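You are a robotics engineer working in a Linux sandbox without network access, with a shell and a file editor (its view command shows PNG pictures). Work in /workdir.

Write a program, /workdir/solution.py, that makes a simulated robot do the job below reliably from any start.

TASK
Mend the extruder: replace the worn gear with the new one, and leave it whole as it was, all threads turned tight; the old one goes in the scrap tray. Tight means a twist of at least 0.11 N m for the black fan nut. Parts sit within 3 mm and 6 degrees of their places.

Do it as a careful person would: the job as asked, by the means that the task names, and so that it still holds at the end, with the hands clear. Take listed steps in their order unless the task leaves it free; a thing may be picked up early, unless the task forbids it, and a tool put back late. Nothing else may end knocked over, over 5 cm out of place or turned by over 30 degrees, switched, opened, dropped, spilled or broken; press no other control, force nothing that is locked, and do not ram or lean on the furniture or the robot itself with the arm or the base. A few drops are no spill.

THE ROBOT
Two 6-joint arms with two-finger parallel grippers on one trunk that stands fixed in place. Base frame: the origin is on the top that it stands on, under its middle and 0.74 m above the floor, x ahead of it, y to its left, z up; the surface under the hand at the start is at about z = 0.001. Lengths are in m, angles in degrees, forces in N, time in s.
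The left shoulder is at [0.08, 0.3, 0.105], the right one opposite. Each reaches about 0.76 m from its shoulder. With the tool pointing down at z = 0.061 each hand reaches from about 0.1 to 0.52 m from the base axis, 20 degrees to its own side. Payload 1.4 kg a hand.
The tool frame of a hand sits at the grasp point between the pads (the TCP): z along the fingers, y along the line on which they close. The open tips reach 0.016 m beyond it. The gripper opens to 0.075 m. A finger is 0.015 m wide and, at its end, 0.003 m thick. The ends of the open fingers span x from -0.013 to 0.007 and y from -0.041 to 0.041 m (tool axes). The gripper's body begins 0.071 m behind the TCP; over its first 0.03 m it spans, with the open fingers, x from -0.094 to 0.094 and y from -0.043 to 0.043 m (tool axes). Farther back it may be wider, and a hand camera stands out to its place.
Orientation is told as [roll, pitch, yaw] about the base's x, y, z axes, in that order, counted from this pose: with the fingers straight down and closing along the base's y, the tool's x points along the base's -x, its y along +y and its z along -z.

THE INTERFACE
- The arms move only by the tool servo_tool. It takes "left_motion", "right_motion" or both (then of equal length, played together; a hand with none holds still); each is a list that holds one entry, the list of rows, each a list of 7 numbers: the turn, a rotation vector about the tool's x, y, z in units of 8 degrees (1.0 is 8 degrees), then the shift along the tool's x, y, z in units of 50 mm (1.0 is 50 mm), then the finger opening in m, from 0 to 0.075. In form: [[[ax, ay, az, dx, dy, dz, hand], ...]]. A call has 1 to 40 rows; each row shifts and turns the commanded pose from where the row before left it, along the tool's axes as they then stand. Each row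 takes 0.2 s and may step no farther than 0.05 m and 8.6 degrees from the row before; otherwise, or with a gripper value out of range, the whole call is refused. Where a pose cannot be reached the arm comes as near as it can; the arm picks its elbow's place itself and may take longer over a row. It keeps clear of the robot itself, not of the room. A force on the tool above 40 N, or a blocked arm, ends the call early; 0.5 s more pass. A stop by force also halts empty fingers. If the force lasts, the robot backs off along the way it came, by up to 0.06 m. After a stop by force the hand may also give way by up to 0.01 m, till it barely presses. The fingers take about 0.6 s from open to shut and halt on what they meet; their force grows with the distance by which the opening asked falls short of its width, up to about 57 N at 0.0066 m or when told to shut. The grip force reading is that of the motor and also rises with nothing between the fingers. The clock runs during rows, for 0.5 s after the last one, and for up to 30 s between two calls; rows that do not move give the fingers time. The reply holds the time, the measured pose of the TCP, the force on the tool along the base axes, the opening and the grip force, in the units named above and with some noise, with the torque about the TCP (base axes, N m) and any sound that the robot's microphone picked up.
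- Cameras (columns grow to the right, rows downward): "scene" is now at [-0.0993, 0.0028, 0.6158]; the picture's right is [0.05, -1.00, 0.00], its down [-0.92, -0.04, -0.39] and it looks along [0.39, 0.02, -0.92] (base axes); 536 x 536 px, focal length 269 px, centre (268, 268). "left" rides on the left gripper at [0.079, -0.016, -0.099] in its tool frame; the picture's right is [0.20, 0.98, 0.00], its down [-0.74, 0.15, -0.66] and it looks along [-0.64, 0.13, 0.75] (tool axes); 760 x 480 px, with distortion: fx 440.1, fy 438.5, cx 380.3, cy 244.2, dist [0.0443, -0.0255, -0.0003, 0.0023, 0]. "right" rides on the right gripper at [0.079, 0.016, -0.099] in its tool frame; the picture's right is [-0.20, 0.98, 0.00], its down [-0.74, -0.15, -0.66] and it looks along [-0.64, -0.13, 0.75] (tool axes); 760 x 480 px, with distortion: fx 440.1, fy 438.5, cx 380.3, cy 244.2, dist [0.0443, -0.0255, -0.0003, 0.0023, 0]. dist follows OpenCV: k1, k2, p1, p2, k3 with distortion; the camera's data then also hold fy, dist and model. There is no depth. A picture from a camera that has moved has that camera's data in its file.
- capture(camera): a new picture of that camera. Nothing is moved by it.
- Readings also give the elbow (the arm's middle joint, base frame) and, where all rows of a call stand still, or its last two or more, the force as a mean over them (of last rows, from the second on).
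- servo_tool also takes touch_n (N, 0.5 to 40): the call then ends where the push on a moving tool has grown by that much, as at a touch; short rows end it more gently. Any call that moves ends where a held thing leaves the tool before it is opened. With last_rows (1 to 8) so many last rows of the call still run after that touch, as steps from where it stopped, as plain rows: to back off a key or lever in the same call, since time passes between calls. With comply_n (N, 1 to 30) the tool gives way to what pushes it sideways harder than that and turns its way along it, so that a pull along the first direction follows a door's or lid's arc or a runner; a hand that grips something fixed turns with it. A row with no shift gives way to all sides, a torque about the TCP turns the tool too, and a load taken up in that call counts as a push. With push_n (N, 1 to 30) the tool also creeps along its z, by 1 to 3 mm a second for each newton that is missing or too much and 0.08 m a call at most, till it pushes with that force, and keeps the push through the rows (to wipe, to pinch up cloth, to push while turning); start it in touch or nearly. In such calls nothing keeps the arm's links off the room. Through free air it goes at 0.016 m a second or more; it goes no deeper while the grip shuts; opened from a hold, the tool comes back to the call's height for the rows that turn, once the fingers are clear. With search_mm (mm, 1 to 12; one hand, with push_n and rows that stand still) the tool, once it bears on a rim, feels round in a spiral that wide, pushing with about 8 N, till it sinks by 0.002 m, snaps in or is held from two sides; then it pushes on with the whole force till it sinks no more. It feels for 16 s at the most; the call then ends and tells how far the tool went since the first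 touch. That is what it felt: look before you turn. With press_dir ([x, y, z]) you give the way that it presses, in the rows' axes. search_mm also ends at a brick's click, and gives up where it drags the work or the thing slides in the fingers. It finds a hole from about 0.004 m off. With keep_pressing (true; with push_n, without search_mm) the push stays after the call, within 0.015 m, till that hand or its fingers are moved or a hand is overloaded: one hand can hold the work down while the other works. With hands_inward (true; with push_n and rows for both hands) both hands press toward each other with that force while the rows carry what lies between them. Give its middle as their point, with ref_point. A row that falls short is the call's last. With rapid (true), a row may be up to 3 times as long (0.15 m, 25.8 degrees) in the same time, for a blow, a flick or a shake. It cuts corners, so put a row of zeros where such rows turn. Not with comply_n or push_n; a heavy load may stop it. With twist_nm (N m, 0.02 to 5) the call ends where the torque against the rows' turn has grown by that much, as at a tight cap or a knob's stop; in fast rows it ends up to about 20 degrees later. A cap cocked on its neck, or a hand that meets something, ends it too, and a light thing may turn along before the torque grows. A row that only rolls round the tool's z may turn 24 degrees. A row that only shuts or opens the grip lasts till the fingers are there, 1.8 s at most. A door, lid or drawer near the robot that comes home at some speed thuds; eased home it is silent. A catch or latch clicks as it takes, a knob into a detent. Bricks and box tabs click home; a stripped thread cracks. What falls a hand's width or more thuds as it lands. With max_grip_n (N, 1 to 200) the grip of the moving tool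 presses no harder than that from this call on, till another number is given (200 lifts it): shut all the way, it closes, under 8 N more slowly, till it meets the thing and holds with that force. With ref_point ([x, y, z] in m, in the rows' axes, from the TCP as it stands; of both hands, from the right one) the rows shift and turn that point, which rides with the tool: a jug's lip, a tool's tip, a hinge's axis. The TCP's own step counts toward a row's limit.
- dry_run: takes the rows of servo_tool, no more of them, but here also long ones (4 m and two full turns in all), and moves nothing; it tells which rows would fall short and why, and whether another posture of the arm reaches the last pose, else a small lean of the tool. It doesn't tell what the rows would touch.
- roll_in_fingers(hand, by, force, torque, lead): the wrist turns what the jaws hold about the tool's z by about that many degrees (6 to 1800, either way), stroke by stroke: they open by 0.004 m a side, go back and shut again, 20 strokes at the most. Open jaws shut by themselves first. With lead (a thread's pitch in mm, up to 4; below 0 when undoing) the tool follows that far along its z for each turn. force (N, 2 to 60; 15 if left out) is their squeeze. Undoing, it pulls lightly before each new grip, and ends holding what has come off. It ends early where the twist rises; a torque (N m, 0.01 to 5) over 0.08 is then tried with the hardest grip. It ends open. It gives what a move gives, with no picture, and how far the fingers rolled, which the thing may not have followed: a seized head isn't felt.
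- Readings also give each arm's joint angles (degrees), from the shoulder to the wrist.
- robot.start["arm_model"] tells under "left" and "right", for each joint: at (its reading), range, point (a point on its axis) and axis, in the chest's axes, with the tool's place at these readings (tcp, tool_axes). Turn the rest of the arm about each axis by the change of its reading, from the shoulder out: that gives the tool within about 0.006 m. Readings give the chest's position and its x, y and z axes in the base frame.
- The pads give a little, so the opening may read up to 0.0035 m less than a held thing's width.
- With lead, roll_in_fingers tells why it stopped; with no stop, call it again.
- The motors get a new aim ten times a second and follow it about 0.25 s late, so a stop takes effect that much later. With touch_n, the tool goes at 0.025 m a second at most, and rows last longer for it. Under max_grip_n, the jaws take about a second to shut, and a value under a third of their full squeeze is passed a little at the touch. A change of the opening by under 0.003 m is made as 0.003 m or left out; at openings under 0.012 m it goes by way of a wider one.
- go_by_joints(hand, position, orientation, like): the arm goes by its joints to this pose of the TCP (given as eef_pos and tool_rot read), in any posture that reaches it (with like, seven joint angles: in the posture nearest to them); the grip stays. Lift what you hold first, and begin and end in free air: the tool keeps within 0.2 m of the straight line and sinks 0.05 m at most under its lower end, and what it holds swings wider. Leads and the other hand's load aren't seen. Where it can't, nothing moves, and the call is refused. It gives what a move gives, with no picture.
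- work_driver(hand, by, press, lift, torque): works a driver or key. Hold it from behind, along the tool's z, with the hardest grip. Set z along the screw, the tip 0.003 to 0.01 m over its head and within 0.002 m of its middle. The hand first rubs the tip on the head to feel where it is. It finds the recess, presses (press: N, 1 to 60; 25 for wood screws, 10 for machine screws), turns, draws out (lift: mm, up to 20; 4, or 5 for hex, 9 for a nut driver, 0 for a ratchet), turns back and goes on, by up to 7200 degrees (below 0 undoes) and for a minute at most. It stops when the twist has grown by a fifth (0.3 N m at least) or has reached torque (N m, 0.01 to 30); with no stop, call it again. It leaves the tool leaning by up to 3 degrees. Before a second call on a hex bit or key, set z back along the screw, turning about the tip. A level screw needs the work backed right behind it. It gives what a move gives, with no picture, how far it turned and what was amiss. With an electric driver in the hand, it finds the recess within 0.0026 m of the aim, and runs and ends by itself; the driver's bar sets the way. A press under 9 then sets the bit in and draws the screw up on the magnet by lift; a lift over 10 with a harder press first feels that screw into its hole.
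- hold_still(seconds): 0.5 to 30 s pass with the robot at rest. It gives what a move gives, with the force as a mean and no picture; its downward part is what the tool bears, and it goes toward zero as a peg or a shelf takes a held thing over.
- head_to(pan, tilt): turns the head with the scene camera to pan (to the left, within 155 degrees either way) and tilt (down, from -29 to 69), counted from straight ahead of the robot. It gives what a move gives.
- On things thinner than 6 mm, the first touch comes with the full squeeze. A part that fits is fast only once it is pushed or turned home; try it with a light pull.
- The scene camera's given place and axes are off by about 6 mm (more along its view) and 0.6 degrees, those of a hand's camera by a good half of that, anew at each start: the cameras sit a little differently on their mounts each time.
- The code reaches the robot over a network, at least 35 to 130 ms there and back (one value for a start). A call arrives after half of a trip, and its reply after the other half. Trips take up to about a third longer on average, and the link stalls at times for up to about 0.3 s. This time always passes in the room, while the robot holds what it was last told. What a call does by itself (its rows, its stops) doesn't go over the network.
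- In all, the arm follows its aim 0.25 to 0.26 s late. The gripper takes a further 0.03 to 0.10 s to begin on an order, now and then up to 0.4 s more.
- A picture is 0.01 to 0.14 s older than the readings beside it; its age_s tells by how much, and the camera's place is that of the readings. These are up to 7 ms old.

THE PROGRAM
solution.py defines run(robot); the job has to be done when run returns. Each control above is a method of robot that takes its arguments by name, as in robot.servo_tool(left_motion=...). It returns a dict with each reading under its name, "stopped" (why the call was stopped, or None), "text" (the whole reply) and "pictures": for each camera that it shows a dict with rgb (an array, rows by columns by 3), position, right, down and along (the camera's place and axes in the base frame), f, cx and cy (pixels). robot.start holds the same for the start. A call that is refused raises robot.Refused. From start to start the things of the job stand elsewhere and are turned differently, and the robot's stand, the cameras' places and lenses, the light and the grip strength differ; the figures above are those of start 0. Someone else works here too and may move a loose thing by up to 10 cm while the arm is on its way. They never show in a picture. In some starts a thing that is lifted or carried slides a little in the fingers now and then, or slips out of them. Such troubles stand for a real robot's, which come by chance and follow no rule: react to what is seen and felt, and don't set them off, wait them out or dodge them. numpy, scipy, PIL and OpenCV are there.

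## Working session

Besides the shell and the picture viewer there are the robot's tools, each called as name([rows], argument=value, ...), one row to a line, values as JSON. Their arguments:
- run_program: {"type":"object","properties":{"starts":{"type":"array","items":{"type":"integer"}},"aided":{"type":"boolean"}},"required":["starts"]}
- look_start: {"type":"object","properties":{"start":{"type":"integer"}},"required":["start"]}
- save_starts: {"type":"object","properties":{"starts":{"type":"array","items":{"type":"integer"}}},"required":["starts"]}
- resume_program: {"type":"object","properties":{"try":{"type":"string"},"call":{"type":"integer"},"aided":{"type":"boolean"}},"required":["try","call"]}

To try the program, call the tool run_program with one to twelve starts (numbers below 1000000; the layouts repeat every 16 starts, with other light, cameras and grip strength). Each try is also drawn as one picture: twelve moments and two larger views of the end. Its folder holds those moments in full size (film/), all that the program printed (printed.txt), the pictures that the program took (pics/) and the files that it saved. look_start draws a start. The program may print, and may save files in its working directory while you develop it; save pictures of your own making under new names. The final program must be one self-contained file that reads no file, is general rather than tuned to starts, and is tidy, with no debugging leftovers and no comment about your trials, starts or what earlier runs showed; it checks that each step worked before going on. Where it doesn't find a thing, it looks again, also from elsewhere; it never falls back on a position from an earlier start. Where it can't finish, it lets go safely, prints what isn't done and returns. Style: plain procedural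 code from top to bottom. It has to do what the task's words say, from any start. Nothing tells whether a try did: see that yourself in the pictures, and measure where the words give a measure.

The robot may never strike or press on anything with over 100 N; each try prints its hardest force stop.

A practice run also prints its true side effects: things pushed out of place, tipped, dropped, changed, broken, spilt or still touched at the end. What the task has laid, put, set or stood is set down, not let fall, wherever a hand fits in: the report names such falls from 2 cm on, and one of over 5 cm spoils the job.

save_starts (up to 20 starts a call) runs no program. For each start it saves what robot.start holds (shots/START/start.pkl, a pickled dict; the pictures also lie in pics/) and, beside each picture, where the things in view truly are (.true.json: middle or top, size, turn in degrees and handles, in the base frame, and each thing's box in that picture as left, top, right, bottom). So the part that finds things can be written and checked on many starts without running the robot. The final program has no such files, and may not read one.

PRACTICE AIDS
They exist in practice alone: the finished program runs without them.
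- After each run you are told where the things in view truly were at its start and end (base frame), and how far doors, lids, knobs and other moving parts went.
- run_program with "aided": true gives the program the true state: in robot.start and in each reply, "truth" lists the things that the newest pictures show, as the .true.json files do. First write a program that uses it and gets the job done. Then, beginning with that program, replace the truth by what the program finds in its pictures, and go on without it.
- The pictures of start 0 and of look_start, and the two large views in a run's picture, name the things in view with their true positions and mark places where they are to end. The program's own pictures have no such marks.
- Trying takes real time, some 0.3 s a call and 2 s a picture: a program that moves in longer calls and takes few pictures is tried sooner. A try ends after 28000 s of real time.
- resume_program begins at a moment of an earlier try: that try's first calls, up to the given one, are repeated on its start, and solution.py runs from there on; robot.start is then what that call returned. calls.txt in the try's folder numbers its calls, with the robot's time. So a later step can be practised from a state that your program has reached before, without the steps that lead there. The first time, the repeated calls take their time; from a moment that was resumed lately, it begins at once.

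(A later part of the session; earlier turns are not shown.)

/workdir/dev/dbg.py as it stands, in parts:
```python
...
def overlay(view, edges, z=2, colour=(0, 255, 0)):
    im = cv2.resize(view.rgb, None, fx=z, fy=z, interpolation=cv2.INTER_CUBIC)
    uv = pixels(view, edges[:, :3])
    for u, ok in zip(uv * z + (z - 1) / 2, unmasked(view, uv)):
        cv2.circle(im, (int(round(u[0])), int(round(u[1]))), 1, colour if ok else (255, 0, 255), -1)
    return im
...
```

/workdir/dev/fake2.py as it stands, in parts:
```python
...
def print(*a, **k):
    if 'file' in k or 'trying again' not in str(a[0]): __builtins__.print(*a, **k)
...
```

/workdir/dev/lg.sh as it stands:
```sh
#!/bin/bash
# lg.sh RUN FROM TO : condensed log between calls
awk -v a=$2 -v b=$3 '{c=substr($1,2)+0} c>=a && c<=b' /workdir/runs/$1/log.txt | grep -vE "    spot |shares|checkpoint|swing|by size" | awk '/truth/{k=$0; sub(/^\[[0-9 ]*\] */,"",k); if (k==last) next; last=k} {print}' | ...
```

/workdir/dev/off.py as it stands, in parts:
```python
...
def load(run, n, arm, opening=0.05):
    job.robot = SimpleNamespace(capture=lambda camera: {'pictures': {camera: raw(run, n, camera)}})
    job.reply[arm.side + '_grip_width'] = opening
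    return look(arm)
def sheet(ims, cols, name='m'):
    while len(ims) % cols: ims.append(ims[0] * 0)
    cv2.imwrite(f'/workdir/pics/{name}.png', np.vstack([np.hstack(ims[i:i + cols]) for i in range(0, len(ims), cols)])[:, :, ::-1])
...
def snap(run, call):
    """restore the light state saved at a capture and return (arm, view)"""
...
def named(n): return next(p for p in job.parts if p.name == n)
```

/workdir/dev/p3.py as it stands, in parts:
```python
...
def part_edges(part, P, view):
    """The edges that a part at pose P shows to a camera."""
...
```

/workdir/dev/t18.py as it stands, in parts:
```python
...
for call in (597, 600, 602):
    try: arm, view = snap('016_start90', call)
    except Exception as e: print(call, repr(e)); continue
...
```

```bash
cd /workdir; grep -n "not on the extruder" runs/017_start10[039]/log.txt | cut -c1-100; echo; dev/lg.sh 017_start100 400 800 125 | grep -v "sight\|lower\|worn gear\|new gear" | sed -n '/not on the extr/,$p' | head -75
```

```text
runs/017_start100/log.txt:326:[419 756] MISHAP the bearing is not on the extruder
runs/017_start103/log.txt:342:[403 690] MISHAP the bearing is not on the extruder
runs/017_start109/log.txt:327:[415 742] MISHAP the bearing is not on the extruder

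[419 756] MISHAP the bearing is not on the extruder
[432 777] SPOT bearing [ 10.72 -71.41 0.02] tilt 90.0 0.705
[434 781] SPOT bearing [ 8.65 -68.94 0.3 ] tilt 90.0 0.651
[436 784] SPOT bearing [-77.5 112.15 0.57] tilt 90.0 0.714
[438 788] SPOT bearing [ 9.98 -68.88 0.34] tilt 90.0 0.733
[446 804] SPOT bearing [-54.89 242.45 1.29] tilt 37.732 0.619
[448 810] SPOT bearing [ 6.67 -71.76 -0.15] tilt 90.0 0.756
[450 816] SPOT bearing [-296.09 46.91 0.52] tilt 42.854 0.755
[454 823] SPOT bearing [-77.27 116.68 0.61] tilt 90.0 0.736
[458 840] SPOT bearing [189.52 167.63 1.33] tilt 32.488 0.801
[458 840] DONE bearing table
[477 869] tray [ 353.74 -240.29 0. ] 88.0 0.877
[477 869] scrap at [ 44.03 -201.99 6.04] 0.26
[492 892] level 5.143 believed 2.493
[497 896] park at [-90. -0. 1.] 113.602 tilt 0.0 hand 0.0 -39.331
[513 924] level 5.168 believed 4.177
[529 949] at mouth tip [-1.19 -0.13 91.65] yaw -55.6 F [ 0.6 1.5 -0.6] Mz -0.01 g 0.016 26.8 
[532 954] let go at 55.871
[537 962] PICK right bearing table tilt 32.488 hand -21.355 -40.0
[539 969] MISHAP the bearing is not where it was
[545 982] SPOT bearing [185.82 166.52 -0.23] tilt 51.422 0.778
[547 988] SPOT bearing [191.51 169.43 1.34] tilt 31.926 0.71
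[557 1015] truth shaft bearing [ 9. -68.5 5. ] 141.0 90
[557 1015] SPOT bearing [ 12.88 -73.09 1.07] tilt 90.0 0.917
[558 1020] PICK right bearing table tilt 90.0 hand 7.494 -40.0
[560 1024] SPOT bearing [ 8.62 -66.9 1.3 ] tilt 90.0 0.97
[564 1029] level 12.121 believed 1.303
[564 1029] MISHAP the fingers did not get round the bearing
[567 1035] PICK right bearing table tilt 90.0 hand 33.191 -40.0
[569 1037] SPOT bearing [ 8.21 -67.68 1.04] tilt 90.0 1.019
[574 1044] level 5.833 believed 1.043
[575 1044] SPOT bearing [ 1.77 -77.9 5.66] tilt 90.0 0.912
[575 1044] MISHAP the bearing lies otherwise than it seemed
[578 1050] PICK right bearing table tilt 90.0 hand 37.381 -24.0
[580 1052] SPOT bearing [ 5.56 -71.39 5.55] tilt 90.0 1.057
[584 1058] level 10.059 believed 5.547
[585 1058] SPOT bearing [ 1.87 -77.52 9.94] tilt 90.0 1.041
[588 1062] round bearing tip [ 1.95 -76.46 14.57] yaw 72.6 F [-0.2 0.7 0.4] Mz 0.01 g 0.026 0.1 
[590 1064] MISHAP the fingers missed the bearing
[593 1070] PICK right bearing table tilt 90.0 hand -72.398 34.0
[595 1076] MISHAP the bearing is not where it was
[603 1089] SPOT bearing [ 10.71 -69.78 0.5 ] tilt 90.0 0.686
[605 1094] SPOT bearing [ 9.75 -66.5 0.56] tilt 90.0 0.802
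[605 1094] MISHAP the fingers cannot get at the bearing
[610 1106] SPOT bearing [ 10.34 -69.48 1.05] tilt 90.0 0.663
[612 1108] SPOT bearing [ 10.96 -69.39 0.26] tilt 90.0 0.674
[614 1113] SPOT bearing [ 9.76 -66.5 0.38] tilt 90.0 0.733
[622 1131] SPOT bearing [ 10.81 -70.58 0.25] tilt 90.0 0.88
[623 1135] PICK right bearing table tilt 90.0 hand 28.321 -34.0
[625 1138] SPOT bearing [ 8.36 -65.09 0.64] tilt 90.0 0.982
[630 1145] level 9.076 believed 0.637
[631 1145] MISHAP the bearing is not where it was
[663 1214] SPOT bearing [ 133.02 -312.56 1.26] tilt 90.0 0.727
[668 1236] SPOT bearing [ 23.77 -359.09 1.29] tilt 28.892 0.749
[671 1247] SPOT bearing [-77.89 116.32 0.47] tilt 90.0 0.645
[673 1255] SPOT bearing [ 69.83 -310.47 1.62] tilt 90.0 0.886
[674 1257] PICK right bearing table tilt 90.0 hand -77.141 40.0
[676 1262] SPOT bearing [ 64.09 -305.1 3.3 ] tilt 90.0 0.875
[677 1263] PICK right bearing table tilt 90.0 hand -80.388 40.0
[679 1264] SPOT bearing [ 64.46 -305.15 4.41] tilt 90.0 0.944
[683 1269] level 23.56 believed 4.41
[683 1269] MISHAP the fingers did not get round the bearing
[686 1273] PICK right bearing table tilt 90.0 hand -99.678 40.0
[688 1274] SPOT bearing [ 62.18 -307.86 4.65] tilt 90.0 0.989
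[692 1280] level 24.798 believed 4.651
[692 1280] MISHAP the fingers did not get round the bearing
[695 1284] PICK right bearing table tilt 90.0 hand 78.976 -40.0
[698 1294] MISHAP the bearing is not where it was
[704 1305] SPOT bearing [ 133.12 -310.26 1.12] tilt 90.0 0.705
[706 1307] SPOT bearing [ 9.63 -304.98 -0.07] tilt 90.0 0.795
[709 1310] SPOT bearing [ 132.79 -310.33 1.23] tilt 90.0 0.705
[717 1328] SPOT bearing [ 23.33 -299.45 1.08] tilt 27.881 0.71
[733 1362] SPOT bearing [-50.12 99.89 0.78] tilt 90.0 0.805
[733 1362] MISHAP the fingers cannot get at the bearing
[738 1371] SPOT bearing [-47.84 95.67 0.66] tilt 90.0 0.782
```

```bash
cd /workdir; for s in 103 109; do echo == $s; dev/lg.sh 017_start$s 380 760 125 | grep -v "sight\|lower\|worn gear\|new gear" | sed -n '/not on the extr/,$p' | head -48; done
```

```text
== 103
[403 690] MISHAP the bearing is not on the extruder
[427 741] SPOT bearing [200.3 126.88 0.79] tilt 46.637 0.755
[431 752] SPOT bearing [ 41.32 173.57 0.97] tilt 90.0 0.759
[435 764] SPOT bearing [-295.93 -183.39 0.42] tilt 41.773 0.687
[441 783] SPOT bearing [ 41.72 194.16 0.76] tilt 90.0 0.691
[456 837] SPOT bearing [ 19.18 -335.25 0.53] tilt 41.741 0.642
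[458 846] SPOT bearing [208.33 217.26 1.37] tilt 90.0 0.75
[466 880] SPOT bearing [-116.67 -325.64 0.34] tilt 90.0 0.682
[466 880] DONE bearing table
[482 904] tray [215.52 -79.89 0. ] 84.0 0.897
[482 904] scrap at [ -92. -252.01 6.01] 0.056
[497 923] level 3.367 believed 0.596
[513 941] at mouth tip [-0.35 0.47 93.77] yaw -54.9 F [-0.6 -0.5 -0.3] Mz 0.0 g 0.016 26.6 
[516 945] let go at 56.077
[520 951] MISHAP the fingers cannot get at the bearing
[526 962] truth shaft bearing [-15. 101.5 7. ] 63.0 69
[526 962] SPOT bearing [ 53.12 163.57 1.1 ] tilt 90.0 0.714
[528 964] SPOT bearing [ 52.59 166.23 0.98] tilt 90.0 0.759
[530 966] SPOT bearing [ 60.46 161.8 1.13] tilt 90.0 0.668
[534 978] SPOT bearing [ 36.71 158.97 0.64] tilt 90.0 0.75
[538 990] SPOT bearing [202.22 145.34 0.68] tilt 47.561 0.784
[544 1007] SPOT bearing [201.98 189.05 0.75] tilt 39.797 0.733
[558 1059] SPOT bearing [-297.96 -183.4 0.29] tilt 41.27 0.733
[572 1088] SPOT bearing [ 19.3 -337.07 0.38] tilt 41.913 0.642
[575 1095] PICK left bearing table tilt 47.561 hand -4.566 -34.0
[578 1104] MISHAP the bearing is not where it was
[584 1112] SPOT bearing [201.62 145.69 1.52] tilt 44.847 0.687
[586 1114] SPOT bearing [ 43.41 190.2 1.12] tilt 90.0 0.623
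[596 1130] SPOT bearing [209.23 218.64 1.13] tilt 90.0 0.727
[622 1209] SPOT bearing [-296.23 -184.29 0.56] tilt 41.774 0.778
[632 1231] MISHAP the fingers cannot get at the bearing
[642 1256] SPOT bearing [-317.31 -162.86 0.42] tilt 41.42 0.801
[642 1256] MISHAP the fingers cannot get at the bearing
[645 1263] NOWAY [0.17 0.16 0.16] -134 -1 [-0.04 0.12 0.09] -73 -24
[650 1278] SPOT bearing [-316.87 -161.73 0.27] tilt 41.774 0.755
[680 1364] SPOT bearing [ 52.31 166.44 0.88] tilt 90.0 0.645
[692 1387] SPOT bearing [204.53 217.04 1.4 ] tilt 90.0 0.773
[693 1391] PICK left bearing table tilt 90.0 hand -12.504 -40.0
[695 1394] MISHAP the bearing is not where it was
[703 1404] SPOT bearing [ 57.58 161.97 1.34] tilt 90.0 0.714
[705 1406] SPOT bearing [209.5 217.64 1.44] tilt 90.0 0.75
[709 1413] SPOT bearing [ 52.49 166.8 0.52] tilt 90.0 0.714
[717 1434] SPOT bearing [ 36.79 158.77 0.59] tilt 90.0 0.75
[737 1499] SPOT bearing [-296.67 -184.86 0.23] tilt 41.79 0.755
[749 1524] SPOT bearing [-119.15 -326.57 0.43] tilt 90.0 0.795
[750 1526] PICK left bearing table tilt 90.0 hand -15.506 -12.0
[752 1528] MISHAP the bearing is not where it was
[760 1538] SPOT bearing [ 20.18 -336.34 0.28] tilt 42.164 0.687
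== 109
[415 742] MISHAP the bearing is not on the extruder
[428 765] SPOT bearing [19.27 75.59 0.66] tilt 0.0 0.841
[428 765] DONE bearing table
[445 789] tray [408.18 30.49 0. ] 84.0 0.954
[445 789] scrap at [100. -39.99 6.01] 0.069
[461 820] level 4.916 believed 0.762
[476 838] at mouth tip [-0.04 0.22 93.9 ] yaw -54.1 F [ 0.6 -0.5 -0.1] Mz -0.01 g 0.016 29.2 
[479 840] >> the left tool went since the first touch: [-0.0015, -0.0016, -0.0256] | it sank and bears again, or is held from
[479 852] searched foot 56.2 tip [-1.44 -2. 65.05] yaw -54.8 F [ 0. 0.7 -0.1] Mz -0.01 g 0.015 29.0 it sank and bears again, 
[481 854] let go at 55.944
[486 862] PICK left bearing table tilt 0.0 hand -51.11 -32.0
[488 866] SPOT bearing [18.38 70.89 -0.07] tilt 0.0 0.906
[488 866] truth shaft bearing [19. 74.5 2. ] -24.0 0
[491 870] level 1.466 believed -0.074
[492 870] SPOT bearing [17.51 74.18 1.45] tilt 0.0 0.967
[495 874] round bearing tip [18.27 72.83 8.17] yaw -80.0 F [0.4 0.1 0.1] Mz -0.02 g 0.026 0.1 
[497 877] MISHAP the fingers missed the bearing
[500 883] PICK left bearing table tilt 0.0 hand -76.39 -32.0
[502 885] SPOT bearing [22.73 70.71 1.43] tilt 0.0 1.037
[502 885] truth shaft bearing [23. 71.5 2. ] -16.0 0
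[506 891] level 1.604 believed 1.434
[507 891] SPOT bearing [23.06 71.67 1.58] tilt 0.0 0.991
[509 894] round bearing tip [23.14 70.78 8.45] yaw -105.2 F [-0.2 0.2 -0.4] Mz 0.0 g 0.025 0.2 
[511 896] MISHAP the fingers missed the bearing
[514 903] PICK left bearing table tilt 0.0 hand -25.739 -40.0
[516 906] SPOT bearing [20.3 67.4 1.57] tilt 0.0 0.991
[516 906] truth shaft bearing [23. 67.5 2. ] -14.0 0
[519 910] level 5.991 believed 1.567
[520 910] MISHAP the bearing is not where it was
[526 922] SPOT bearing [22.19 68.08 0.77] tilt 0.0 0.89
[527 930] PICK left bearing table tilt 0.0 hand -101.37 -32.0
[529 935] SPOT bearing [20.52 65.88 0.53] tilt 0.0 0.906
[533 941] level 10.664 believed 0.533
[533 941] MISHAP the fingers did not get round the bearing
[536 951] PICK left bearing table tilt 0.0 hand 99.013 24.0
[539 961] SPOT bearing [21.58 65.49 0.83] tilt 15.023 0.736
[540 967] PICK left bearing table tilt 15.023 hand 114.611 34.0
[542 969] MISHAP the bearing is not where it was
[566 1028] SPOT bearing [ 49.56 201.22 1.45] tilt 90.0 0.623
[570 1041] NOWAY [0.02 0.15 0.12] -11 -12 [0.17 0.05 0.13] -139 0
[574 1060] SPOT bearing [ 57.75 203.92 0.7 ] tilt 90.0 0.759
[576 1068] SPOT bearing [ 146.83 -248.78 0.29] tilt 44.077 0.801
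[576 1068] SWITCH right
[582 1091] mount 0.978 [-0.78 -3.01 4.79] [-0.39 -0.21 -0. ]
[592 1108] errors [-0.72 -0.36 0.93 3.05 -1. -5.3 0.34 0.04 -0.01] [15.13 8.91 0.13 1.94 1.13 -0.07] 0.105
[593 1109] PICK right bearing table tilt 44.077 hand -104.595 40.0
[595 1118] SPOT bearing [ 140.9 -251.46 1.57] tilt 90.0 0.773
[596 1119] PICK right bearing table tilt 90.0 hand -104.855 40.0
```

```bash
cd /workdir
mkdir -p bak/v017; cp dev/p?.py bak/v017/; ls runs/014_start21/pics | grep scene; cd dev; cat > t21.py <<'E'
from off import *
ims=[]
for run in ('014_start21','014_start39'):
    fs = sorted(glob.glob(f'/workdir/runs/{run}/pics/*_scene.png'), key=lambda f:int(os.path.basename(f).split('_')[0]))
    a, b = (cv2.imread(f)[:, :, ::-1].astype(np.float32) for f in (fs[1], fs[4]))
    print([json.load(open(f[:-4]+'.json'))['position'] for f in fs[1:5]], np.median(np.abs(a-b)), np.median(b/(a+1)))
    d = np.abs(cv2.GaussianBlur(a-b,(0,0),1.0)).max(2)
    c = lambda im: cv2.resize(im[60:400,100:440], None, fx=1.6, fy=1.6, interpolation=cv2.INTER_CUBIC)
    ims += [c(a).clip(0,255).astype(np.uint8), c(b).clip(0,255).astype(np.uint8), c(np.dstack([d*6]*3)).clip(0,255).astype(np.uint8)]
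sheet(ims,3)
E
python3 t21.py
```

```text
000_scene.json
000_scene.png
005_scene.json
005_scene.png
560_scene.json
560_scene.png
586_scene.json
586_scene.png
613_scene.json
613_scene.png
641_scene.json
641_scene.png
668_scene.json
668_scene.png
695_scene.json
695_scene.png
722_scene.json
722_scene.png
[[-0.0845, 0.0, 0.6299], [-0.0845, 0.0, 0.6299], [-0.0845, 0.0, 0.6299], [-0.0845, 0.0, 0.6299]] 1.0 0.990566
[[-0.0845, 0.0001, 0.6298], [-0.0845, -0.0, 0.6298], [-0.0845, -0.0, 0.6298], [-0.0845, -0.0, 0.6298]] 3.0 0.991342
```

View /workdir/pics/m.png

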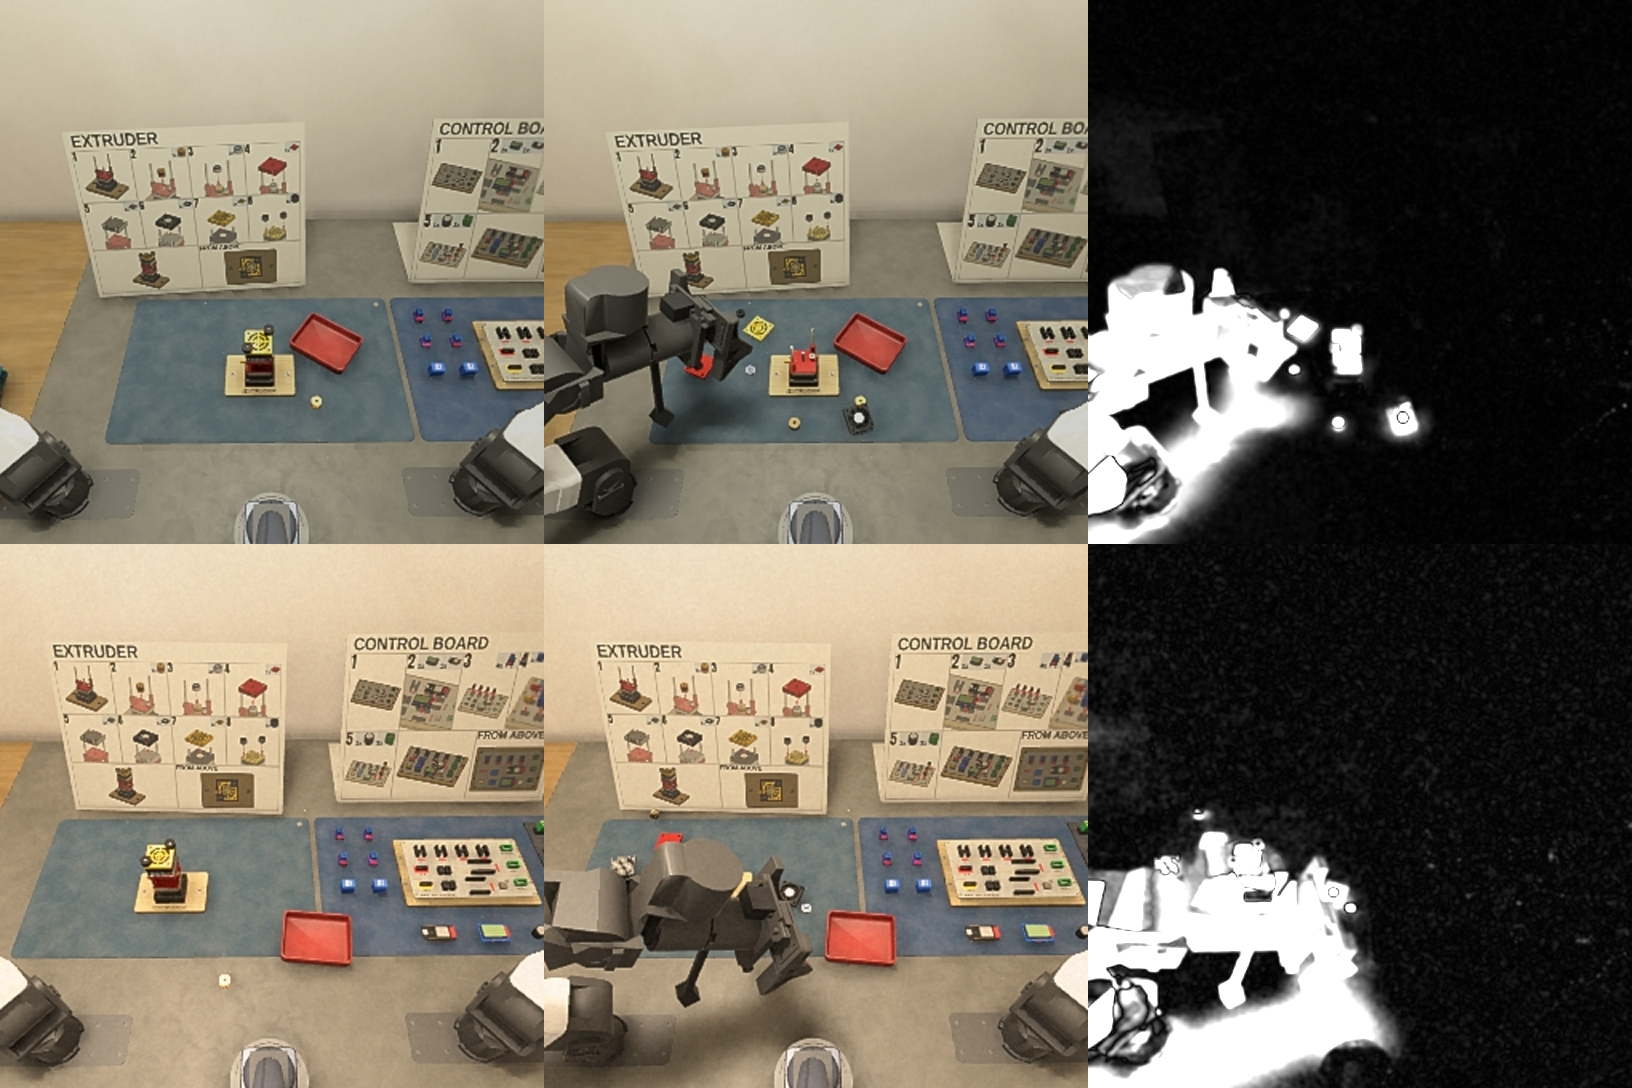

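```bash
cd /workdir/dev; cat > t22.py <<'E'
from off import *
import off
off.note = off.draw = lambda *a: None
ims=[]
for run, call, name in (('016_start90',500,'cover'),('016_start90',505,'cover'),('016_start90',550,'cover'),('017_start110',583,'bearing'),('017_start110',600,'bearing'),('017_start109',520,'bearing'),('017_start109',542,'bearing'),('016_start92',562,'bearing'),('017_start100',575,'bearing')):
    arm, view = snap(run, call); p = named(name)
    im = overlay(view, part_edges(p, p.pose, view), 2)[0:640, 400:1120]
    cv2.putText(im, f'{run} {call}', (5,20), 0, .7, (255,255,0), 2); ims.append(cv2.resize(im, None, fx=.75, fy=.75, interpolation=cv2.INTER_AREA))
sheet(ims,3)
E
python3 t22.py
```

```text
(no output)
```

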